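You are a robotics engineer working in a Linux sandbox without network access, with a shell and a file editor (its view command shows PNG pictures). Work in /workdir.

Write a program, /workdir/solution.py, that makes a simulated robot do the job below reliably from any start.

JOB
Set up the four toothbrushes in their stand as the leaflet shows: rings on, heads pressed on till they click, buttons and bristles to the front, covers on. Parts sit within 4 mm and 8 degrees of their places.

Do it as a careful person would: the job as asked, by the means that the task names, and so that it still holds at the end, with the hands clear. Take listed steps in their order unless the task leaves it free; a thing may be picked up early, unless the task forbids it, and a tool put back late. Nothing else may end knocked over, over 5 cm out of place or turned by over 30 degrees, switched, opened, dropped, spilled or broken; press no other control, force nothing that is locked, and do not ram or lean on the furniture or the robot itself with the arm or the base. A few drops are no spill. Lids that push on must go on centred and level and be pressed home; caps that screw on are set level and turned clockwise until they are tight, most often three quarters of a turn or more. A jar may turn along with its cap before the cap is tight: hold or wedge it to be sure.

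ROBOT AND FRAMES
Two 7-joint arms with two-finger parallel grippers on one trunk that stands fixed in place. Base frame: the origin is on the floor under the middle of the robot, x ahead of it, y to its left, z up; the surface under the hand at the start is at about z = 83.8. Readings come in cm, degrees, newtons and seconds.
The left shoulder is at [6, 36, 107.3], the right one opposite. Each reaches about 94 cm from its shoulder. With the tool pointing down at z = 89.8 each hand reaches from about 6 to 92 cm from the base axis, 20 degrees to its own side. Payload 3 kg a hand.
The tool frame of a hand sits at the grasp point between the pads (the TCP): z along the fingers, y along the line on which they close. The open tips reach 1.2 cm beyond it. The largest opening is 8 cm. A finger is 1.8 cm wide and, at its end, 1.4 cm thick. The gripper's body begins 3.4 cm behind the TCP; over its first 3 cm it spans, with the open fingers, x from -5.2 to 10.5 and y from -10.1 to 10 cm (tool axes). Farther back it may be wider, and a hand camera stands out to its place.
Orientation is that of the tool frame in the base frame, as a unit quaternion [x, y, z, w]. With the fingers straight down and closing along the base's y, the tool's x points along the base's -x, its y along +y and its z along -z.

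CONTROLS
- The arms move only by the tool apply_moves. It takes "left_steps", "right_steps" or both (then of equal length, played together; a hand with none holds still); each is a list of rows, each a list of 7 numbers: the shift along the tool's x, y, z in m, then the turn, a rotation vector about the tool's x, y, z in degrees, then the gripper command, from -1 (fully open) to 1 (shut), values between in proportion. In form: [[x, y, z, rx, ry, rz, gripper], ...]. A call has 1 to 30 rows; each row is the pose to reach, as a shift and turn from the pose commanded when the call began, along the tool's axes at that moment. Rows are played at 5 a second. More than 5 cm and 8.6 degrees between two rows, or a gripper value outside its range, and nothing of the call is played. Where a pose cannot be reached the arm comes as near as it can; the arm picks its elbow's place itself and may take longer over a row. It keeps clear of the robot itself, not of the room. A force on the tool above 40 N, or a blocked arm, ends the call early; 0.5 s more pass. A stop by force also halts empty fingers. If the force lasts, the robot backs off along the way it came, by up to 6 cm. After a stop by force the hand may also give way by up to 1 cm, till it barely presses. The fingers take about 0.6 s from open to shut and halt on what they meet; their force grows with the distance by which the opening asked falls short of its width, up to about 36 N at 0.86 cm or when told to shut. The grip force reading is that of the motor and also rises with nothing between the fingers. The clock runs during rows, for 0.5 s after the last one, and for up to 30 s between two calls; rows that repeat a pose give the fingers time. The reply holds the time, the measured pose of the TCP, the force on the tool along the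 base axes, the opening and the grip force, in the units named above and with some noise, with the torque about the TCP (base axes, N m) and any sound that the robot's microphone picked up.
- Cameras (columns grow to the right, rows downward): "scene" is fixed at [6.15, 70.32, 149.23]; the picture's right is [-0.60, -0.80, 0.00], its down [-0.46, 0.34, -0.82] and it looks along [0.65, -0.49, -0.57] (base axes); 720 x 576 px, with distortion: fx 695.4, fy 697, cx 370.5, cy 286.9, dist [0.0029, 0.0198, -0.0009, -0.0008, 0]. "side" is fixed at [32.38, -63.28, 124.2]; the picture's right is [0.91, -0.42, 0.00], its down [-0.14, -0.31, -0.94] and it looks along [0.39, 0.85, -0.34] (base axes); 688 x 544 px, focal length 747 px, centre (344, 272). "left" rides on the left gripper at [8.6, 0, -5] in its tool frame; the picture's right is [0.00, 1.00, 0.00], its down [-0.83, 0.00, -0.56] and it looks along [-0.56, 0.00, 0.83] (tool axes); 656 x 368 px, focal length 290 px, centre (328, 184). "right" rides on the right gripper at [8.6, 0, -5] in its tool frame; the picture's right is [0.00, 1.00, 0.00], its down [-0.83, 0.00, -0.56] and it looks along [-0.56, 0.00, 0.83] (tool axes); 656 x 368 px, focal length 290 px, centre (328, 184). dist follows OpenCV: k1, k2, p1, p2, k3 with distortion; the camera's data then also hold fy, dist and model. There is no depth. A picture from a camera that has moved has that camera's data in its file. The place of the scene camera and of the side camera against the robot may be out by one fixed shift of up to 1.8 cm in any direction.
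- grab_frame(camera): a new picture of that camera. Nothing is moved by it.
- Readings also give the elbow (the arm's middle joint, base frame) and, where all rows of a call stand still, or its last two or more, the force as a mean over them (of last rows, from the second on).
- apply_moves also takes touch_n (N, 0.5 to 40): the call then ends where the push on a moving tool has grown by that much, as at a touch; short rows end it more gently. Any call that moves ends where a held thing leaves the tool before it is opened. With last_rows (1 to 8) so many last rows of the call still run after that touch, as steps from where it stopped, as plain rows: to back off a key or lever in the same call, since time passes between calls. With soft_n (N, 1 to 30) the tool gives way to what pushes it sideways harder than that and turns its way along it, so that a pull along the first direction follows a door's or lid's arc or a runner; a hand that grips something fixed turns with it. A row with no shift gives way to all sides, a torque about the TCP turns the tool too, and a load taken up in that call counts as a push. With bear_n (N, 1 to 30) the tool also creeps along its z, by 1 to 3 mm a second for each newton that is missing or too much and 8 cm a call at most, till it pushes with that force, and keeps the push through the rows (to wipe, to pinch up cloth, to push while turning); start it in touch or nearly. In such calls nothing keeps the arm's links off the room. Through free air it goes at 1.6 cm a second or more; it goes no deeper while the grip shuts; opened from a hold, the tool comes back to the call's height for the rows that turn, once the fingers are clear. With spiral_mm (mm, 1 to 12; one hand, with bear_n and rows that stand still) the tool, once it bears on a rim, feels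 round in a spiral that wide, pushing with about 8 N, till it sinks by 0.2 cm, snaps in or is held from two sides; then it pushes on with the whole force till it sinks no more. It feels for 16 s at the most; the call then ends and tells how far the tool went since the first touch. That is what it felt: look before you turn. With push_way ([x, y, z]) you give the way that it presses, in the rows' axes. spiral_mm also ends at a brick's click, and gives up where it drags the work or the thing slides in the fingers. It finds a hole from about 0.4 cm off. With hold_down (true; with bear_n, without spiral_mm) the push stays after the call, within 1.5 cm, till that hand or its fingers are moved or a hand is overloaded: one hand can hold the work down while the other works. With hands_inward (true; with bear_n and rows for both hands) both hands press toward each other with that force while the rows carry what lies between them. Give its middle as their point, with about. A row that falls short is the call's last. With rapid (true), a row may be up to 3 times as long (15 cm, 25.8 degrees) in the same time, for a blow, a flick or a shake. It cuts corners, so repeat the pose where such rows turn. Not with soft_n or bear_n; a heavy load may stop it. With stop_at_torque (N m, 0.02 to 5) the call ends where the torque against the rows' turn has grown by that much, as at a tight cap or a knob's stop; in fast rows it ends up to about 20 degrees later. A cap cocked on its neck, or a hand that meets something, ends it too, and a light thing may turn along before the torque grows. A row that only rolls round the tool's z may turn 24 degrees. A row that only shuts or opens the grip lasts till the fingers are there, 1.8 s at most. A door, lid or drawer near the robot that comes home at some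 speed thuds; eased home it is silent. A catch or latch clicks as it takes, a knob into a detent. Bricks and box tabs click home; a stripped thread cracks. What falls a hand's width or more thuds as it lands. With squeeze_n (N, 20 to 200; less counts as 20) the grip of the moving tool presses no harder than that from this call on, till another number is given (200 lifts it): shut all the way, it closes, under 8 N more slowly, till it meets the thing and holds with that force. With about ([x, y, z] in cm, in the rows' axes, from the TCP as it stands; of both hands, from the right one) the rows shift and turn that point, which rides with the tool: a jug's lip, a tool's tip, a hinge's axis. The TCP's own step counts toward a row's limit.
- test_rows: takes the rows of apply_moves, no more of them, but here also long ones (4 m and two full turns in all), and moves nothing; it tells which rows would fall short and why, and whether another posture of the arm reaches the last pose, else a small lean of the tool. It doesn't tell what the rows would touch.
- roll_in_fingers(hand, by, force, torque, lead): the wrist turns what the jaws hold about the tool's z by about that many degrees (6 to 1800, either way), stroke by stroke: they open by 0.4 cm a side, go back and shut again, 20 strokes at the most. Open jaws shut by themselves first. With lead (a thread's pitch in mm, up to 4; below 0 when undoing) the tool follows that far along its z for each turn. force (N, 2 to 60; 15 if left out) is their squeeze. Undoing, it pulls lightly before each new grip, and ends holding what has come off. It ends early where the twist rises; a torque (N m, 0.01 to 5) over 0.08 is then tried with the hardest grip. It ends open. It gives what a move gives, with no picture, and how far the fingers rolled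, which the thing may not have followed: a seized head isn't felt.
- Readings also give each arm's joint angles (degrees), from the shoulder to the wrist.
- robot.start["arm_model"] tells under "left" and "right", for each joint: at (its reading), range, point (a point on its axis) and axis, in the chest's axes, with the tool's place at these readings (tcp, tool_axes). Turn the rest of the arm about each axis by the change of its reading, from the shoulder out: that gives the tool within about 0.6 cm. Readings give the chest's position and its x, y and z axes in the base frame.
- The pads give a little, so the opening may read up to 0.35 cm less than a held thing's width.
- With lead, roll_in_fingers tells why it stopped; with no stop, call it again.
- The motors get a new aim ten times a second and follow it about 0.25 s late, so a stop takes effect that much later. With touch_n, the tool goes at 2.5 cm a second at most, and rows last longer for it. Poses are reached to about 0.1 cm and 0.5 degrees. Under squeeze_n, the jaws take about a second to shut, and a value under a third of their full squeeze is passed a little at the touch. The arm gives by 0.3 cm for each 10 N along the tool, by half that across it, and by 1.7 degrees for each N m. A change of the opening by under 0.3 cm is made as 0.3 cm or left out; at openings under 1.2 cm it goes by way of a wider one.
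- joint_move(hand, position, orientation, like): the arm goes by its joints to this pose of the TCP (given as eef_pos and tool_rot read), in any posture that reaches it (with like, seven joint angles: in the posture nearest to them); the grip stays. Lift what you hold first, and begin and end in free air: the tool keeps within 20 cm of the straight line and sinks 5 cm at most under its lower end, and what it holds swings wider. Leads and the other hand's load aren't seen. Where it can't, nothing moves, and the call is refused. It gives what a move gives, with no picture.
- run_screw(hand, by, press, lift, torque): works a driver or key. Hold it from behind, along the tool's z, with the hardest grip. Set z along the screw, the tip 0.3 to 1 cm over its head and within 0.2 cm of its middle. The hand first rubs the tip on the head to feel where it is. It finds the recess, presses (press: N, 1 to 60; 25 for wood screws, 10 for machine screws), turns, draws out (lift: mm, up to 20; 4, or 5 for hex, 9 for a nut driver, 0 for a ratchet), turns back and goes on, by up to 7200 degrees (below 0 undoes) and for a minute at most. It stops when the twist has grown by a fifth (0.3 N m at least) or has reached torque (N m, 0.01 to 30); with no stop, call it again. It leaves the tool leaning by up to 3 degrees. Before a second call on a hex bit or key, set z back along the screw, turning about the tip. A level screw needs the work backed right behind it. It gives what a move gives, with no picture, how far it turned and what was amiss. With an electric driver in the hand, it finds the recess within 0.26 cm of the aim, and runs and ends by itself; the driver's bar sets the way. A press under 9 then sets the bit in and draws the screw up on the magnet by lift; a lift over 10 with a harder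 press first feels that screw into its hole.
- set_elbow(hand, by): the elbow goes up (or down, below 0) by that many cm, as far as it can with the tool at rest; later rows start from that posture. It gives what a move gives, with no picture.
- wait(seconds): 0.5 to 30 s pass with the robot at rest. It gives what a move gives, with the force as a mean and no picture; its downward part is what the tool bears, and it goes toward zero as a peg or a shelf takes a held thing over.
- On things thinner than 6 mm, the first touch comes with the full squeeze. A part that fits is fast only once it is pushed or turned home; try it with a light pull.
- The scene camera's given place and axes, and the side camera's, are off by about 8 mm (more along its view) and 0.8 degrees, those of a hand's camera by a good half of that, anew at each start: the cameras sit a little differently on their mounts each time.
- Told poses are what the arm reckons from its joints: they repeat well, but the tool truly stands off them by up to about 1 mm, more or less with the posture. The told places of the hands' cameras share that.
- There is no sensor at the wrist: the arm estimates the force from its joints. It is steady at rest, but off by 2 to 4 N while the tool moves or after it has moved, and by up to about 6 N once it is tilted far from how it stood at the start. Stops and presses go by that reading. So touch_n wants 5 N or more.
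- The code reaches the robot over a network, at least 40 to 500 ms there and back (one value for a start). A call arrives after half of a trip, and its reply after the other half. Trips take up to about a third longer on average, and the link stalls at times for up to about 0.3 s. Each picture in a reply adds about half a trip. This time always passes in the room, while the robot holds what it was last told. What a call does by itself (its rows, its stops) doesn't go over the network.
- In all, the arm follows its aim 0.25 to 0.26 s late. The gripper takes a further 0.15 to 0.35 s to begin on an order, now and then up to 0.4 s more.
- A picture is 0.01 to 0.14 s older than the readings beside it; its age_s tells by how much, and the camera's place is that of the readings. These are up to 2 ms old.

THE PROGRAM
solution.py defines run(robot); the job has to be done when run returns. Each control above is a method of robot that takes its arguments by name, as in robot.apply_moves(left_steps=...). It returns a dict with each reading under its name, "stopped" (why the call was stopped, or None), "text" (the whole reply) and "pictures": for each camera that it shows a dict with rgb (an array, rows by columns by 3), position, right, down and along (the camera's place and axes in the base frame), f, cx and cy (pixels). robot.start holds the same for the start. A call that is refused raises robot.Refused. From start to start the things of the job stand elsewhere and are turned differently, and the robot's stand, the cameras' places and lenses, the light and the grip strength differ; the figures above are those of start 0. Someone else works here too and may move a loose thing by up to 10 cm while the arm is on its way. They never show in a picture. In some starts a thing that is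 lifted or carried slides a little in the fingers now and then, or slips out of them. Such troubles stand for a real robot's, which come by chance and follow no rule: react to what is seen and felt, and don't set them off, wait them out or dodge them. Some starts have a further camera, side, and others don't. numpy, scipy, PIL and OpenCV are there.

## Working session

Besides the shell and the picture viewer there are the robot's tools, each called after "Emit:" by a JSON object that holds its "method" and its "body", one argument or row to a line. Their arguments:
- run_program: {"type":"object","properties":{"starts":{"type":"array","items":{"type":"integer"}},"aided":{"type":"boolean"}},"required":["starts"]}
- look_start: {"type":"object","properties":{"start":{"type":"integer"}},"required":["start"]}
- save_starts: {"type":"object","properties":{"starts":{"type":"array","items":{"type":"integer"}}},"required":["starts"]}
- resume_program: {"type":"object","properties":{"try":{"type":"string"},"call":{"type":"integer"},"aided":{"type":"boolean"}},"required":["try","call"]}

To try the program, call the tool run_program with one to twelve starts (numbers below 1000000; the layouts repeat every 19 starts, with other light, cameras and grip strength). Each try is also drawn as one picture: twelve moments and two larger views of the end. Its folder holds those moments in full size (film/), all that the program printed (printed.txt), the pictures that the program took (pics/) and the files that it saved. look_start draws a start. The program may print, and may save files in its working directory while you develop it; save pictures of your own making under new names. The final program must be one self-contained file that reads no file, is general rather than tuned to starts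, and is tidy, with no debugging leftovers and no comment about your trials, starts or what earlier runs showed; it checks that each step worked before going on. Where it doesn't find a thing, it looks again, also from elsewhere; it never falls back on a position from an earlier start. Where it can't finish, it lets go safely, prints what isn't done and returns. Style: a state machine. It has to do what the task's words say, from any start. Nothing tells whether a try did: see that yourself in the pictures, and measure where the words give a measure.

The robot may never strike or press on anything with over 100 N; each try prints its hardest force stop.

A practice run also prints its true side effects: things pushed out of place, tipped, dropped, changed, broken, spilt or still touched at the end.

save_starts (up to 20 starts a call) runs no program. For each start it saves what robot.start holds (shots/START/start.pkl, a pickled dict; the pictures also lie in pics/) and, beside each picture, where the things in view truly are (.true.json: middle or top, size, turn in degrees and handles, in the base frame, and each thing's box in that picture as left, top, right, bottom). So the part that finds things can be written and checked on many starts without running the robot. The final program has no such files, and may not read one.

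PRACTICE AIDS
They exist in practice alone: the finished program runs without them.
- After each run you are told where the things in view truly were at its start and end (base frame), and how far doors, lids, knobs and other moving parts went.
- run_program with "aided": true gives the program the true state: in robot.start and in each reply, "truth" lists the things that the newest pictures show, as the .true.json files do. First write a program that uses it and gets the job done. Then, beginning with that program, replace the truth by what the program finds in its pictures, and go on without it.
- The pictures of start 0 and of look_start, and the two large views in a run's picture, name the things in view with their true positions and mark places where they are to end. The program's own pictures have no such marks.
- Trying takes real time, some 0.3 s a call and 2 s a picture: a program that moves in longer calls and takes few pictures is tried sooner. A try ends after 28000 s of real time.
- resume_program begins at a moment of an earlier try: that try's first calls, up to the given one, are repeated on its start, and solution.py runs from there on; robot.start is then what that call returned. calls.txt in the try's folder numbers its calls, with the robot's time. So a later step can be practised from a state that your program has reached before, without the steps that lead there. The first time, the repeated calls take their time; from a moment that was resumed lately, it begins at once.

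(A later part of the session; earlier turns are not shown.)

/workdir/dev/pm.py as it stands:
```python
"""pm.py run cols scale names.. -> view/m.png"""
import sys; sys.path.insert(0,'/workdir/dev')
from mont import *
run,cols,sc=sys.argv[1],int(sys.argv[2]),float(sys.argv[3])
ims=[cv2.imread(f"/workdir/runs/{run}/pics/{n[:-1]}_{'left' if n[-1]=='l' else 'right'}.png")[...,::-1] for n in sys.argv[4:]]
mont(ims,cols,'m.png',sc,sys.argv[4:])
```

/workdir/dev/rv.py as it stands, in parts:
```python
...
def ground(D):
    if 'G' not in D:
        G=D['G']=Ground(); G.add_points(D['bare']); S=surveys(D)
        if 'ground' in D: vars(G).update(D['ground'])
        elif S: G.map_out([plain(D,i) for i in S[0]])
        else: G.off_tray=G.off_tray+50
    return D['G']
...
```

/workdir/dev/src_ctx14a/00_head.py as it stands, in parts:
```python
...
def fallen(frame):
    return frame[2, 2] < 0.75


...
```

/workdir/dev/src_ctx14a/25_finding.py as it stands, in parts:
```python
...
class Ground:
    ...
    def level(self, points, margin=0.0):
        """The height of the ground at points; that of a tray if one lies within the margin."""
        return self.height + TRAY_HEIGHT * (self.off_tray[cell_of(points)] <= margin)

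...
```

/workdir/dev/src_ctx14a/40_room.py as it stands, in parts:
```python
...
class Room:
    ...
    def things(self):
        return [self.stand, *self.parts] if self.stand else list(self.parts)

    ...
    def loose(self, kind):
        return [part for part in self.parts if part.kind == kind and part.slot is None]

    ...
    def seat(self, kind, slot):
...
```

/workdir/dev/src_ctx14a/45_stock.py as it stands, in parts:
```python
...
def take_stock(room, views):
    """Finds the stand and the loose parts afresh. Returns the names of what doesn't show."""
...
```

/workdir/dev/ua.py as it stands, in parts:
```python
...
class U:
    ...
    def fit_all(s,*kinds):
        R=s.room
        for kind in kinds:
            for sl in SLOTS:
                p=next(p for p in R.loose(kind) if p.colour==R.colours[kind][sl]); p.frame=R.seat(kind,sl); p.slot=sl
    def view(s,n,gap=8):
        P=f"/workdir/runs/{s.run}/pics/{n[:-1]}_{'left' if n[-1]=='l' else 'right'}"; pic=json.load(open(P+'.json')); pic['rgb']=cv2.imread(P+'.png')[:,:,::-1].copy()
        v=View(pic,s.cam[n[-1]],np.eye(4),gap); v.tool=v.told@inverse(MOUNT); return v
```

```bash
cd /workdir && export OMP_NUM_THREADS=1 && sed -n 200,290p src/25_finding.py; sed -n 268,592p src/40_room.py; python3 dev/pm.py 055_start142 2 1 180l 184l 187l 189l
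```

```text
    shape, best, best_score = shape_of("stand", "white"), None, 0.0
    while guesses:
        guess, *guesses = guesses
        near = views_of(guess[:3, 3], views)
        found = fit(shape, guess, near, resting(shape, 0.5, 4)(guess), others(guess), reach=0.6)
        for frame in (found.frame, found.frame @ upright((0, 0, 0), 180)):
            labels = label_match(read_labels(frame, views))
            if found.support > 0.45 and labels > 0.3 and found.support + labels > best_score + 0.01:
                best, best_score = frame, found.support + labels
                guesses += [frame @ pose((0, way * HOLE_PITCH, 0)) for way in (-1, 1)]  # it may be out by a hole
    return best


def find_backdrop(points, counter, behind):
    """The leaflet's plane, as a normal towards the robot and an offset; it lies beyond x = `behind`."""
    points = points[(points[:, 2] > counter + 1.5) & (points[:, 0] > behind)]
    chance, best = np.random.default_rng(0), []
    for _ in range(600 if len(points) > 20 else 0):
        a, b, c = points[chance.choice(len(points), 3, replace=False)]
        normal = np.cross(b - a, c - a)
        normal = -np.sign(normal[0]) * normal / max(norm(normal), 1e-6)
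        near = points[np.abs((points - a) @ normal) < 0.5]
        if normal[0] < -0.6 and 0 < normal[2] < 0.75 and len(near) > len(best):
            best = near
    if len(best) < 20:
        normal = np.array([-0.9, 0.0, 0.436])
        return normal, -normal @ [behind + 5, 0, counter]
    normal = np.linalg.svd(best - best.mean(0), full_matrices=False)[2][2]
    normal *= -np.sign(normal[0])
    return normal, -normal @ best.mean(0)


# kind: heights at which its colour shows when it stands, its width, yaws to try, least score
LOOKS = {
    "handle": ((3.5, 6, 8.5, 11), 0.7, range(0, 360, 45), 0.25),
    "ring": ((0.2,), 0.9, (0,), 0.3),
    "cover": ((2.0,), 0.7, (0, 30, 60), 0.4),
    "head": ((6.2,), 0.4, range(0, 360, 30), 0.35),
}


def turned_round(shape, frame, yaws):
    """The pose turned by each of the angles about the upright line through the shape's core."""
    about = pose(apply(frame, shape.core))
    return [spun(about, yaw) @ inverse(about) @ frame for yaw in yaws]


def standing_places(kind, colour, count, views, ground, stand):
    """Points over which a part's colour shows: on the counter or a tray, then on top of the stand."""
    heights, width = LOOKS[kind][:2]
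    votes = colour_votes(views, colour, ground.height + TRAY_HEIGHT + np.array(heights), width)
    votes[ground.from_walls(level_grid(GRID_STEP)) < -2] = 0
    for place in peaks(votes, count + 5, 0.06, 2.0):
        yield np.array([*place, ground.level(place)])
    if stand is not None and kind in ("ring", "cover"):
        votes = colour_votes(views, colour, ground.height + STAND_HEIGHT + np.array(heights), width)
        votes[(np.abs((level_grid(GRID_STEP) - stand[:2, 3]) @ stand[:2, :2]) > STAND_HALF).any(-1)] = 0
        for place in peaks(votes, 3, 0.06, 2.0):
            yield np.array([*place, ground.height + STAND_HEIGHT])


def lies_in(shape, frame, bodies, margin):
    """Whether the shape's axis comes within the margin of one of the bodies."""
    axis = apply(frame, np.linspace(0.4, 1.6, 7)[:, None] * shape.middle * UP)
    return any(body.distance(apply(inverse(place), axis)) < margin for body, place in bodies)


def laid(shape, height, point, direction, ground, others):
    """Poses of a part that lies with its top towards a direction, and its axis, at this height, over a point.

    It lies on the ground, unless the point is well above that, and leans on what is in its way.
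    """
    frames = []
    for tilt in (*range(50, 78, 4), *range(78, 103, 2)):
        frame = upright(point, direction) @ pose(rotation=turn((0, tilt, 0))) @ pose((0, 0, -height))
        frames.append(raised(frame, max(-0.7, -ground.under(apply(frame, shape.corners), 0))))
    frames.sort(key=lambda frame: apply(frame, shape.middle * UP)[2])
    near = [(body, place) for body, place in others if norm((apply(place, body.middle) - point)[:2]) < 18]
    if lies_in(shape, frames[0], near, -0.3):
        frames = [frame for frame in frames if not lies_in(shape, frame, near, 0.25)]
    return [frame @ upright((0, 0, 0), roll) for frame in frames[:1] for roll in range(0, 360, 60)]


def lying_handle_guesses(shape, views, ground, others):
    """A handle that has fallen over shows as a stripe of its colour."""
    grid = level_grid(GRID_STEP)
    for level in (ground.height + 1.7, ground.height + 3.2):
        votes = np.maximum(colour_votes(views, shape.pieces[0].colour, [level], 0.6), 0)
        for middle in peaks(blurred(votes, 2.0), 3, 0.03, 8.0):
            for _ in range(3):
                near = norm(grid - middle) < 7

@dataclasses.dataclass(frozen=True)
class Grip:
    """How a kind of part is held and fitted."""

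    heights: tuple  # of the tool over the part's foot, at a pitch of 0, 15, and 30 or more
    width: float  # the opening on the part
    opening: float  # the opening before it is taken
    release: float  # the opening after it is let go
    lift: float  # how far it has to rise to come free of its tray
    entry: float  # how far above its seat it comes free
    beyond: float  # how far past its seat the hand aims when it lowers it
    slack: float  # how far short of its seat it may stop without being pressed
    hover: float  # how far above the grasp the hand looks at it
    sides: tuple = (180,)  # bearings of the hand in its frame; 180 has the camera before its front
    touchiness: float = 0.0  # what a grasp costs at the most for coming steeply from the side or from behind
    spins: tuple = (0,)  # turns that leave it the same
    aside: float = 0.0  # how far before its seat it is looked at
    past: float = 0.0  # how far the tool reaches past its axis at a steep pitch
    waists: tuple = ()  # where on its axis it may be taken when it has fallen over; the first is the best
    girth: float = 0.0  # how thick it is there at the most
    swings: tuple = (90,)  # how far it may be tipped to come to stand

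    def grasp(self, side, pitch):
        """The tool's pose in the part's frame."""
        height = np.interp(abs(pitch), (0, 15, 30), self.heights)
        past = self.past * np.sign(pitch) * ramp(abs(pitch), 15, 30)
        return tool_pose(UP * height + heading(side) * past, side, pitch)

    def cost(self, side, pitch):
        aside = abs(wrap(side - 180))
        return (abs(pitch) / 20 + (pitch < 0) / 2 + 2 * (pitch > 30) + 3 * ramp(aside, 0, 60)
                + self.touchiness * ramp(aside + abs(pitch), 88, 115))


GRIPS = {
    "handle": Grip((11.75, 11.94, 12.04), width=2.45, opening=4.4, release=3.4, lift=2.9, hover=6.0,
                   entry=STAND_HEIGHT - HOLE_FLOOR, beyond=0.6, slack=0.4, sides=range(0, 360, 15), aside=1.2,
                   waists=(10.4, 9.0, 7.6, 6.2, 4.8, 3.4), girth=2.7),
    "ring": Grip((1.3, 1.49, 1.59), width=2.43, opening=3.8, release=3.3, lift=1.9, hover=4.5,
                 entry=SHAFT_TIP - SHOULDER, beyond=0.05, slack=0.45, spins=range(0, 360, 15)),
    # A head's neck has eight sides. The pads take two flats, clear of the cone and the bristles, or it would turn.
    # The further from the front they come, the less room there is between the fingers and the bristles.
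    "head": Grip((4.65, 4.72, 4.82), width=0.7, opening=3.4, release=3.0, lift=2.9, hover=5.5, past=0.4,
                 entry=SHAFT_TIP - COLLAR, beyond=0.0, slack=1.7, sides=tuple(np.arange(22.5, 360, 45)),
                 touchiness=45, waists=(4.5, 1.4), girth=1.7),
    "cover": Grip((2.2, 2.39, 2.49), width=2.23, opening=3.8, release=3.1, lift=1.5, hover=4.5,
                  entry=2.25, beyond=0.05, slack=0.6, spins=(0, 90, 180, 270),
                  waists=(COVER_HEIGHT / 2,), girth=2.5, swings=(74, 62)),
}
PITCHES = (0, 10, 20, 25, 30, 35, -10, -20)
STEEP_PITCHES = (39, 43, -32, -45)
TIPPING_PITCHES = (26, 22, 18, 12, 5, -30, -36, -42, -47)
SHIFTING_PITCHES = (0, 12, 25, -12, -25, -38)
SLANTS = (0, 12, -12, 24, -24)
RELAY_COST = 16.0


def footing(kind, frame):
    """The upright frame in which the grasp of a part is given. A fallen part's has x towards its foot."""
    if not fallen(frame):
        return frame
    towards = frame[:3, 0] if frame[2, 2] < -0.75 else -frame[:3, 2]
    return upright(apply(frame, (0, 0, GRIPS[kind].waists[0])), bearing(towards))


@dataclasses.dataclass
class Move:
    """Taking a part with one arm to the pose `target`: its seat at `slot`, or the counter if `relay`."""

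    arm: Arm
    part: Thing
    grasp: np.ndarray
    target: np.ndarray
    way: tuple
    cost: float
    opening: float
    slot: int = 0
    relay: bool = False
    twists: int = 0
    oblique: float = 0.0  # how far the fingers turn a fallen part as they close

    @property
    def grip(self):
        return GRIPS[self.part.kind]

    @property
    def step(self):
        return self.part.kind, self.slot

    def at_part(self, above):
        return raised(footing(self.part.kind, self.part.frame) @ self.grasp, above)

    def in_hand(self, frame):
        """The part's pose in the hand, once the fingers have closed on it at the pose `frame`."""
        return inverse(spun(footing(self.part.kind, frame) @ self.grasp, -self.oblique)) @ frame

    def at_target(self, above, turned=0.0):
        """The tool's pose with the held part this far above its target, and turned about its axis."""
        return spun(raised(self.target, above), turned) @ inverse(self.arm.in_hand)

    def over_target(self):
        return self.at_target(0.8 + self.grip.entry * (not self.relay))

    def before_target(self):
        """Where the held part doesn't hide its seat, and shows against something else."""
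        tool = self.over_target()
        return shifted(tool, heading(bearing(tool[:3, 1]) + 90) * self.grip.aside * (not self.relay))


def strain(arm, tool, hover):
    """What it costs an arm to have its tool at a pose and above it; infinite if it can't."""
    low, high = Posture(arm.shoulder, tool), Posture(arm.shoulder, raised(tool, hover))
    if max(low.excess, high.excess, low.stretch + 0.6 - LONGEST_STRETCH, high.stretch + 0.2 - LONGEST_STRETCH,
           25 - low.bend, max(low.swivel, high.swivel) - 120) > 0:
        return np.inf
    return (3 * ramp(high.stretch, 64, LONGEST_STRETCH) ** 2 + 5 * ramp(high.lean, 3, -3)
            + abs(low.roll) / 200 + 2 * ramp(abs(low.roll - MIDDLE_ROLL), ROLL_PLAY - 20, ROLL_PLAY))


class Planner:
    """Finds the easiest way to get a part from one pose to another. It shuns ways that have failed."""

    def __init__(self, room, arms, failed):
        self.room = room
        self.arms = arms
        self.failed = failed
        self.known = {}

    def options(self, grip, frame, arm, side, pitch):
        """(cost, spin, tool pose) of the ways in which an arm reaches a part at this pose with this grasp."""
        key = (grip, frame.tobytes(), arm.side, side, pitch)
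            tools = [(spin, frame @ grip.grasp(side + spin, pitch)) for spin in grip.spins]
            self.known[key] = self.ranked(arm, grip, tools)

    @staticmethod
    def ranked(arm, grip, tools):
        options = [(strain(arm, tool, grip.hover), spin, tool) for spin, tool in tools]
        return sorted((option for option in options if option[0] < np.inf), key=lambda option: option[0])

    @staticmethod
    def first_clear(options, obstacles, arm, grip, gap):
        """Cost and spin of the cheapest option with room for the hand; little room adds to the cost."""
        best = (np.inf, None)
        for cost, spin, tool in options:
            if cost < best[0]:
                room = min(obstacles.from_arm(arm, raised(tool, rise), gap) for rise in (0, 1.2, 2.5, grip.hover))
                if room > 0.12:
                    best = min(best, (cost + 1.5 * ramp(room, 0.8, 0.0), spin))
        return best

    def direct(self, part, start, end, cramped=False):
        """The easiest move from the pose `start` to the pose `end` with one grasp, or None.

        In a `cramped` place the fingers open less and the hand may lean further.
        """
        grip, obstacles, ways = GRIPS[part.kind], Obstacles(self.room, part), []
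        opening = grip.release if cramped else grip.opening
        for arm, side, pitch in itertools.product(self.arms, grip.sides, PITCHES + STEEP_PITCHES * cramped):
            taking = self.options(grip, start, arm, side, pitch)
            putting = self.options(grip, end, arm, side, pitch) if taking else []
            if putting:
                way = (str(part), arm.side, side, pitch)
                cost = grip.cost(side, pitch) + 3 * self.failed.count(way)
                ways.append((cost + taking[0][0] + putting[0][0], cost, arm, way, taking, putting))
        best = None
        for least, cost, arm, way, taking, putting in sorted(ways, key=lambda each: each[0]):
            if best and least >= best.cost:
                break
            key = (part, start.tobytes(), way, opening)
                self.known[key] = self.first_clear(taking, obstacles, arm, grip, opening)
            take_cost, take_spin = self.known[key]
            if take_cost == np.inf:
                continue
            put_cost, put_spin = self.first_clear(putting, obstacles, arm, grip, grip.release)
            cost += take_cost + put_cost
            if cost < (best.cost if best else np.inf):
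                grasp = grip.grasp(way[2] + take_spin, way[3])
                best = Move(arm, part, grasp, spun(end, put_spin - take_spin), way, cost, opening)
        return best

    def turning(self, handle):
        """A move that takes hold of a fitted handle where it is, or None."""
        seat = self.room.seat("handle", handle.slot)
        move = self.direct(handle, seat, seat, cramped=True)
        return move and dataclasses.replace(move, slot=handle.slot)

    def free_spots(self, part, near, count=16):
        """(cost, point) of places with room round them: near a point, but not near the counter's edge."""
        ground, obstacles, spots = self.room.ground, Obstacles(self.room, part), []
        cells = level_grid(1.0).reshape(-1, 2)
        points = np.column_stack([cells, ground.level(cells)])
        flat = ground.level(cells[:, None] + circle(2.2, count=8)[:, :2]) == points[:, 2:]
        usable = flat.all(1) & ((ground.bare[cell_of(cells)] > 2) | (points[:, 2] > ground.height))
        room, height = KDTree(obstacles.points[:, :2]).query(cells)[0], part.shape.corners[:, 2].max()
        usable &= (room > 3.2) & (ground.from_walls(points) > 5)
        risks = 4 * ramp(cells[:, 0] - ground.edge, height + 3, 2) + 1.5 * ramp(room, 8, 3.2)
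        for index in sorted(np.flatnonzero(usable), key=lambda index: risks[index] + norm(points[index] - near) / 5):
            if len(spots) < count and all(norm(points[index] - spot) > 3.5 for _, spot in spots):
                spots.append((risks[index], points[index]))
        return spots

    def middle(self, point):
        """The place on the counter half way from a point to where both arms reach well."""
        ahead = np.mean([arm.shoulder for arm in self.arms], axis=0) + [60, 0, 0]
        return np.append((point + ahead)[:2] / 2, self.room.ground.height)

    def by_relay(self, part, seat, cramped=False):
        """A move that stands the part where a second one can take it to its seat, or None."""
        best, yaws = None, (180,) if part.kind == "ring" else range(90, 271, 30)
        for risk, point in self.free_spots(part, self.middle(seat[:3, 3])):
            for yaw in yaws:
                spot = upright(point, yaw)
                first = self.direct(part, part.frame, spot, cramped)
                second = first and self.direct(part, spot, seat)
                if second and (best is None or first.cost + second.cost + risk < best.cost):
                    best = dataclasses.replace(first, cost=first.cost + second.cost + risk, relay=True)
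            if best and best.cost < 9:
                break
        return best

    def fallen_grasps(self, part, frame, waist, sides, pitches):
        """Moves, so far without a target, that take a part which lies at this pose; the cheapest first."""
        grip, obstacles, base = GRIPS[part.kind], Obstacles(self.room, part), footing(part.kind, frame)
        point, moves = apply(frame, (0, 0, waist)), []
        short = min(self.room.ground.level(point, 2.5), point[2] - 0.5) + FINGER_TIP + 0.42 - point[2]
        for arm, side, pitch in itertools.product(self.arms, sides, pitches):
            oblique = wrap(side, 90 if part.kind == "cover" else 180)
            slant = math.radians(abs(oblique))
            opening = (grip.girth + 1.1) / math.cos(slant) + 1.8 * math.tan(slant)
            depth = max(0.95 * (part.kind == "cover"), short / math.cos(math.radians(pitch)))
            grasp = tool_pose(apply(inverse(base), point), side + 180 * (pitch < 0), pitch) @ pose((0, 0, -depth))
            points = apply(inverse(base @ grasp) @ frame, part.shape.cloud)
            fits = opening < 8 and min(piece.distance(points).min() for piece in HAND_BODY) > 0.2
            options = self.ranked(arm, grip, [(0, base @ grasp)] if fits else [])
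            cost, way = self.first_clear(options, obstacles, arm, grip, opening)[0], (str(part), arm.side, side, pitch)
            if cost < np.inf:
                cost += abs(oblique) / 10 + 3 * self.failed.count(way)
                moves.append(Move(arm, part, grasp, None, way, cost, opening, relay=True, oblique=oblique))
        return sorted(moves, key=lambda move: move.cost)

    def stand_up(self, part, frame, slants=(0,)):
        """A move that tips a part up from this pose onto a free spot, or None. One that is upside down takes two."""
        grip, obstacles, best = GRIPS[part.kind], Obstacles(self.room, part), None
        sides = [spin + slant for spin in (grip.spins if frame[2, 2] < -0.75 else (0,)) for slant in slants]
        moves = self.fallen_grasps(part, frame, grip.waists[0], sides, TIPPING_PITCHES)
        spots = self.free_spots(part, frame[:3, 3]) if moves else []
        for move, swing in itertools.product(moves, grip.swings):
            in_hand, pitch = move.in_hand(frame), move.way[3]
            tipped = tool_pose((0, 0, 0), 0, pitch - np.sign(pitch) * swing) @ in_hand
            tipped = levelled(tipped) if swing == 90 else tipped
            tipped[:3, 3] -= [*apply(tipped, part.shape.middle)[:2], apply(tipped, part.shape.corners)[:, 2].min()]
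            for risk, point in spots:
                least = move.cost + risk + norm(point - frame[:3, 3]) / 10 + (90 - swing) / 10
                if best is None or least < best.cost:
                    tools = [(yaw, upright(point, yaw) @ tipped @ inverse(in_hand)) for yaw in range(0, 360, 20)]
                    more, yaw = self.first_clear(self.ranked(move.arm, grip, tools), obstacles, move.arm, grip,
                                                 grip.opening)
                    if least + more < (best.cost if best else np.inf):
                        best = dataclasses.replace(move, target=upright(point, yaw) @ tipped, cost=least + more)
        return best

    def shift(self, part):
        """A move that takes a fallen part, as it lies, to where it can be tipped up even if it rolls. Or None."""
        grip, obstacles, ground = GRIPS[part.kind], Obstacles(self.room, part), self.room.ground
        grasps = (self.fallen_grasps(part, part.frame, waist, range(0, 360, 15), SHIFTING_PITCHES)
                  for waist in grip.waists)
        moves = next(filter(None, grasps), [])
        lying, best = inverse(footing(part.kind, part.frame)) @ part.frame, (0, None)
        for (_, point), yaw in itertools.product(self.free_spots(part, self.middle(part.place)), range(0, 360, 30)):
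            target = upright(point, yaw) @ lying
            corners = apply(target, part.shape.corners)
            target[2, 3] -= ground.under(corners, 0)
            if (np.ptp(ground.level(corners, 1.0)) > 0 or corners[:, 0].min() < ground.edge + 3
                    or obstacles.from_load(part.shape, raised(target, 2)) < 1):
                continue
            for move in moves[:12]:
                options = self.ranked(move.arm, grip, [(0, target @ inverse(move.in_hand(part.frame)))])
                if self.first_clear(options, obstacles, move.arm, grip, grip.opening)[0] < np.inf:
                    rolled = (shifted(target, by * grip.girth * heading(yaw + 90)) for by in (0, -0.5, 0.5))
                    chances = len(list(itertools.takewhile(lambda frame: self.stand_up(part, frame), rolled)))
                    best = max(best, (chances, dataclasses.replace(move, target=target)), key=lambda each: each[0])
                    break
            if best[0] == 3:
                break
        return best[1]

    def next_move(self, kind, slots):
        """Shares the loose parts out among the slots and gives the hardest of the moves, or None."""
        parts, moves = self.room.loose(kind), {}
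        costs = np.full((len(parts), len(slots)), 1000.0)
        for (row, part), (column, slot) in itertools.product(enumerate(parts), enumerate(slots)):
            if part.colour == self.room.colours[kind][slot]:
                move = None if fallen(part.frame) else self.direct(part, part.frame, self.room.seat(kind, slot))
                costs[row, column] = min(move.cost, RELAY_COST) if move else RELAY_COST
                moves[row, column] = move
        pairs = [pair for pair in zip(*linear_sum_assignment(costs)) if pair in moves]
        for row, column in sorted(pairs, key=lambda pair: -costs[pair]):
            part, seat = parts[row], self.room.seat(kind, slots[column])
            if fallen(part.frame):
                move = self.stand_up(part, part.frame, SLANTS) or self.shift(part)
            elif costs[row, column] < RELAY_COST:
                move = moves[row, column]
            else:
                choices = filter(None, (moves[row, column], self.by_relay(part, seat)))
                move = min(choices, key=lambda each: each.cost, default=None) or self.by_relay(part, seat, cramped=True)
            if move:
                return dataclasses.replace(move, slot=slots[column])
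        return None

    def onward(self, move, to_seat):
        """How a move goes on with the part as it is held now: to its seat or to the counter. Or None."""
        arm, grip, obstacles = move.arm, move.grip, Obstacles(self.room)
        spots = self.free_spots(move.part, (arm.tool @ arm.in_hand)[:3, 3])
        ends = itertools.chain([(self.room.seat(*move.step), grip.spins, False)] * to_seat,
                               ((pose(point), range(0, 360, 15), True) for _, point in spots))
        for end, spins, relay in ends:
            options = self.ranked(arm, grip, [(spin, spun(end, spin) @ inverse(arm.in_hand)) for spin in spins])
            spin = self.first_clear(options, obstacles, arm, grip, grip.release)[1]
            if spin is not None:
                return dataclasses.replace(move, target=spun(end, spin), relay=relay)
        return None
```

View /workdir/view/m.png

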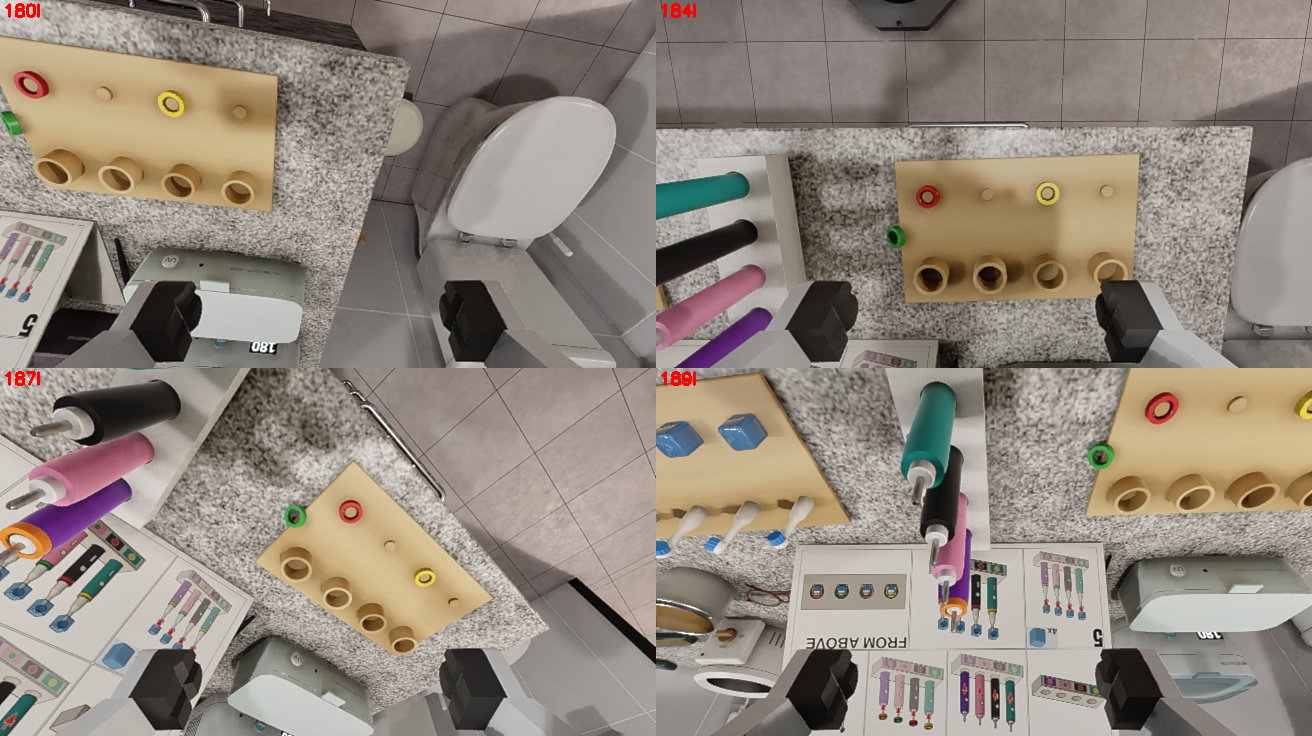

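```bash
cd /workdir && export OMP_NUM_THREADS=1 && cat > dev/a142.py <<'E'
from ua import *
import time
u=U('055_start142'); R=u.room; u.fit_all('handle')
V=[u.view(n) for n in '180l 182l 184l 187l 189l 193r 195r 197r 200r 202r 204r 207r'.split()]
t=time.time(); print(take_stock(R,V), time.time()-t)
for p in R.parts:
    if p.slot is None: print(p,p.frame[:3,3].round(2),p.frame[:3,2].round(2),fallen(p.frame), R.ground.level(p.place))
print(R.ground.height,[(f[:3,3].round(1)) for s,f in R.posts])
pickle.dump((dict(vars(R.ground)),[(t.kind,t.colour,t.frame,t.slot) for t in R.things()]),open('/tmp/s142.pkl','wb'))
E
cd dev && timeout 280 python3 a142.py
```

```text
[] 35.225794553756714
yellow ring [67.79 37.11 84.64] [-0. -0.  1.] False 84.6
red ring [68.15 23.91 84.6 ] [-0. -0.  1.] False 84.6
green ring [72.78 19.99 84.59] [0.01 0.01 1.  ] False 83.8
head [ 79.72 -25.65  84.59] [-0. -0.  1.] False 84.6
head [ 79.05 -19.07  84.62] [-0. -0.  1.] False 84.6
head [ 80.36 -32.23  84.6 ] [-0. -0.  1.] False 84.6
head [ 78.43 -12.53  84.62] [-0.   -0.01  1.  ] False 84.6
cover [ 70.08 -19.96  84.57] [-0.  0.  1.] False 84.6
cover [ 69.46 -13.38  84.58] [-0.  0.  1.] False 84.6
cover [ 71.37 -33.09  84.55] [-0.01 -0.01  1.  ] False 84.6
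cover [ 70.01 -28.49  84.57] [-0.01 -0.    1.  ] False 84.6
83.8 [array([77. , 30.8, 84.6]), array([76.6, 43.9, 84.6]), array([77.2, 24.1, 84.6]), array([76.8, 37.4, 84.6]), array([68. , 30.5, 84.6]), array([67.6, 43.7, 84.6]), array([68.2, 23.9, 84.6]), array([67.8, 37.1, 84.6]), array([ 79.7, -25.7,  84.6]), array([ 79. , -19.1,  84.6]), array([ 80.4, -32.2,  84.6]), array([ 78.4, -12.5,  84.6]), array([ 70.7, -26.5,  84.6]), array([ 70.1, -20. ,  84.6]), array([ 71.4, -33.1,  84.6]), array([ 69.4, -13.4,  84.6])]
```

```bash
cd /workdir && export OMP_NUM_THREADS=1 && cat > dev/b142.py <<'E'
from ua import *
import time, un
u=U('055_start142'); R=u.room; u.fit_all('handle')
for sl in (0,1,3):
    p=next(p for p in R.loose('ring') if p.colour==R.colours['ring'][sl]); p.frame=R.seat('ring',sl); p.slot=sl
V=[u.view(n) for n in '247l 249l 251l 253l 256l 258l 262r 264r 266r 268r 270r 273r'.split()]
print(take_stock(R,V))
for p in R.loose('ring'): print(p,p.frame[:3,3].round(2),p.frame[:3,2].round(2),fallen(p.frame), R.ground.level(p.place))
pickle.dump((dict(vars(R.ground)),[(t.kind,t.colour,t.frame,t.slot) for t in R.things()]),open('/tmp/s142b.pkl','wb'))
E
cd dev && timeout 200 python3 b142.py; cat un.py | head -40; sed -n 290,338p ../src/25_finding.py; sed -n 1,60p ../src/30_arm.py; grep -n "def fallen" -A4 ../src/*.py | head -8; sed -n 126,153p ../src/40_room.py
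```

```text
[]
green ring [73.15 20.23 83.85] [0.01 0.   1.  ] False 84.6
"""views from an unaided run's pics, with the cameras of an aided run on the same start"""
import sys; sys.path.insert(0,'/workdir/dev')
from rv import *
import json
def uview(run,name,D,gap):
    P=f'/workdir/runs/{run}/pics/{name}'; pic=json.load(open(P+'.json')); pic['rgb']=cv2.imread(P+'.png')[:,:,::-1].copy(); side=name.split('_')[1]
    l=next(l for l in D['log'] if l['side']==side); ref=View(l['picture'],Camera(),l['tool'],8); mount=inverse(l['tool'])@ref.told
    v=View(pic,D['cam'][side],np.eye(4),gap); v.tool=v.told@inverse(mount); return v
                near = norm(grid - middle) < 7
                middle = np.average(grid[near], axis=0, weights=votes[near] ** 2 + 1e-9)
            along = np.linalg.eigh(np.cov(grid[near].T, aweights=votes[near] ** 2 + 1e-9))[1][:, 1]
            yield [frame for way in (along, -along)
                   for frame in laid(shape, SHOULDER / 2, [*middle, level], bearing(way), ground, others)]


def lying_head_guesses(shape, views, ground, others):
    """A head that has fallen over shows by its thick end, as a smooth white spot."""
    grid, levels = level_grid(GRID_STEP), ground.height + np.arange(1.2, 4.5, 0.8)
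    whites = [blurred(level_mean(views, [view.colour_map("white") for view in views], z), 0.35) for z in levels]
    votes = np.array([white - surroundings(white, 1.9)[-4] for white in whites])
    votes[:, (grid[..., 0] < ground.edge) | (ground.from_walls(grid) < 1)] = 0
    for place in peaks(votes.max(0), 6, 0.25, 3.0):
        point = [*place, levels[votes.argmax(0)[cell_of(place)]]]
        yield [frame for direction in range(0, 360, 10) for frame in laid(shape, 1.6, point, direction, ground, others)]


def find_standing(kind, colour, count, views, ground, others, stand=None):
    """Poses of up to `count` parts of one kind that stand upright. `stand` is the stand's pose."""
    shape, fits, (yaws, least) = shape_of(kind, colour), [], LOOKS[kind][2:]
    for point in standing_places(kind, colour, count, views, ground, stand):
        guesses = turned_round(shape, pose(point - shape.core * [1, 1, 0]), yaws)
        fits.append(locate(shape, guesses, views, others, resting(shape, 0.4, 4 if kind == "head" else 15)))
        if len(distinct(fits, count, least + 0.12, shape, others)) == count:
            break
    return distinct(fits, count, least, shape, others)


def find_lying(kind, colour, count, views, ground, others):
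    """Poses of up to `count` handles or heads that have fallen over."""
    shape, guess = shape_of(kind, colour), lying_head_guesses if kind == "head" else lying_handle_guesses
    views = [view.without(others) for view in views] if kind == "head" else views
    fits = [locate(shape, guesses, views, others, lying(shape, 0.4, 5))
            for guesses in guess(shape, views, ground, others) if guesses]
    if kind == "head":  # its bristles may be hidden, so its outline has to show well
        return distinct([found for found in fits if found.support > 0.72], count, 0.15, shape, others)
    return distinct(fits, count, LOOKS[kind][3], shape, others)


def distinct(fits, count, least, shape, others):
    """Poses of the best fits that lie neither in each other nor in other things."""
    frames = []
    for found in sorted(fits, key=lambda found: -found.score):
        middle = apply(found.frame, shape.middle)[None]
        bodies = [*others, *((shape, frame) for frame in frames)]
        if found.score > least and all(body.distance(apply(inverse(frame), middle)) > 0.2 for body, frame in bodies):
            frames.append(found.frame)
    return frames[:count]


# --------------------------------------------------------------------------- arms

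class Setback(Exception):
    """A step didn't go as planned."""


UPPER_ARM, ELBOW_OFFSET, FOREARM, WRIST_OFFSET, HAND_LENGTH = 32.66, 8.25, 39.28, 8.8, 21.04
LONGEST_STRETCH = 71.5
MIDDLE_ROLL, ROLL_PLAY = -45.0, 152.0


class Posture:
    """How an arm stands, elbow up, with its tool at a pose.

    With a `lean` below 0 the upper arm leans back, and the shoulder may swing round to its stop.
    With an `excess` above 0 the arm is at or beyond one of its limits.
    """

    def __init__(self, shoulder, tool):
        along = tool[:3, 2]
        self.flange = tool[:3, 3] - HAND_LENGTH * along
        forearm = self.flange - shoulder
        for _ in range(3):
            outward = forearm - (forearm @ along) * along
            outward /= norm(outward)
            self.wrist = self.flange - WRIST_OFFSET * outward
            self.stretch = norm(self.wrist - shoulder)
            line = (self.wrist - shoulder) / self.stretch
            above = UP - line[2] * line
            run = min(UPPER_ARM, (UPPER_ARM ** 2 - FOREARM ** 2 + self.stretch ** 2) / (2 * self.stretch))
            self.elbow = shoulder + run * line + math.sqrt(UPPER_ARM ** 2 - run ** 2) * above / norm(above)
            forearm = (self.wrist - self.elbow) / norm(self.wrist - self.elbow)
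        self.across = np.cross(outward, along)
        self.lean = (self.elbow - shoulder) @ heading(bearing(line)) - ELBOW_OFFSET
        roll = np.sign(shoulder[1]) * math.degrees(math.atan2(-outward @ tool[:3, 1], -outward @ tool[:3, 0]))
        self.roll = wrap(roll - MIDDLE_ROLL) + MIDDLE_ROLL
        self.bend = angle_between(forearm, along)
        self.swivel = angle_between(np.cross(forearm, along), np.cross(forearm, shoulder - self.elbow))
        self.excess = max(self.stretch - LONGEST_STRETCH, 30 - self.stretch, (self.swivel - 135) / 10,
                          max(abs(self.roll - MIDDLE_ROLL) - ROLL_PLAY, 14 - self.bend, self.bend - 148) / 10)
        self.possible = self.excess < 0

    def distance(self, points):
        """Least distance of the points from the forearm and the wrist."""
        least = np.inf
        for start, end in ((self.elbow, self.wrist + 7 * self.across), (self.elbow, self.wrist - 7 * self.across),
                           (self.wrist, self.flange)):
            share = np.clip((points - start) @ (end - start) / norm(end - start) ** 2, 0, 1)
            least = min(least, norm(points - start - share[:, None] * (end - start)).min(initial=np.inf) - 6.0)
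        return least


def between(first, second, share):
    swing = turn_vector(second @ inverse(first))
    return pose(first[:3, 3] + share * (second[:3, 3] - first[:3, 3]), turn(share * swing) @ first[:3, :3])


def paced(path, step):
../src/00_head.py:90:def fallen(frame):
../src/00_head.py-91-    return frame[2, 2] < 0.75
../src/00_head.py-92-
../src/00_head.py-93-
../src/00_head.py-94-def levelled(frame, height=0.0):
--
../src/40_room.py:492:    def fallen_grasps(self, part, frame, waist, sides, pitches):
../src/40_room.py-493-        """Moves, so far without a target, that take a part which lies at this pose; the cheapest first."""
                 if all(norm((frame - thing.frame)[:3, 3]) > 0.8 for thing in without)]
        clouds = [apply(frame, shape.cloud) for shape, frame in room.bodies(*without) + posts]
        self.points = np.vstack(clouds + [np.zeros((0, 3))])
        self.top = self.points[:, 2].max(initial=room.ground.height)

    def from_arm(self, arm, tool, gap):
        """Least distance from an arm with its tool at a pose."""
        posture, hand, ground = Posture(arm.shoulder, tool), gripper_shape(round(gap, 1)), self.ground
        near, corners = self.points[norm(self.points - apply(tool, (0, 0, -5))) < 15], apply(tool, hand.corners)
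        return min(hand.distance(apply(inverse(tool), near)), posture.distance(self.points[::12]) - 1,
                   ground.from_walls(corners).min() - 1, ground.under(corners, 0.4) + 0.35,
                   ground.under(apply(tool, HAND_CORNERS), 2.5) - 0.4)

    def from_load(self, shape, frame):
        near = self.points[norm(self.points - apply(frame, shape.middle)) < 10]
        corners = apply(frame, shape.corners)
        return min(shape.distance(apply(inverse(frame), near)), self.ground.from_walls(corners).min(),
                   self.ground.under(corners, 1.0) + 0.2)

    def in_passing(self, arm, tool):
        """The room that an arm would have with its tool at this pose. Its load may pass closer to things."""
        least = self.from_arm(arm, tool, arm.span)
        return min(least, 2 * self.from_load(arm.load.shape, tool @ arm.in_hand)) if arm.load else least


# --------------------------------------------------------------------------- routes

CLEARANCE = 1.3
```

```bash
cd /workdir; cmp solution.py runs/055_start145/solution.py && echo "solution.py is the file that was tried"; grep -n "^import\|^from" solution.py
```

```text
solution.py is the file that was tried
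6:import collections
7:import copy
8:import dataclasses
9:import functools
10:import itertools
11:import math
13:import cv2
14:import numpy as np
15:from scipy.optimize import least_squares, linear_sum_assignment
16:from scipy.sparse import coo_matrix, csgraph
17:from scipy.spatial import ConvexHull, KDTree
18:from scipy.spatial.transform import Rotation
```

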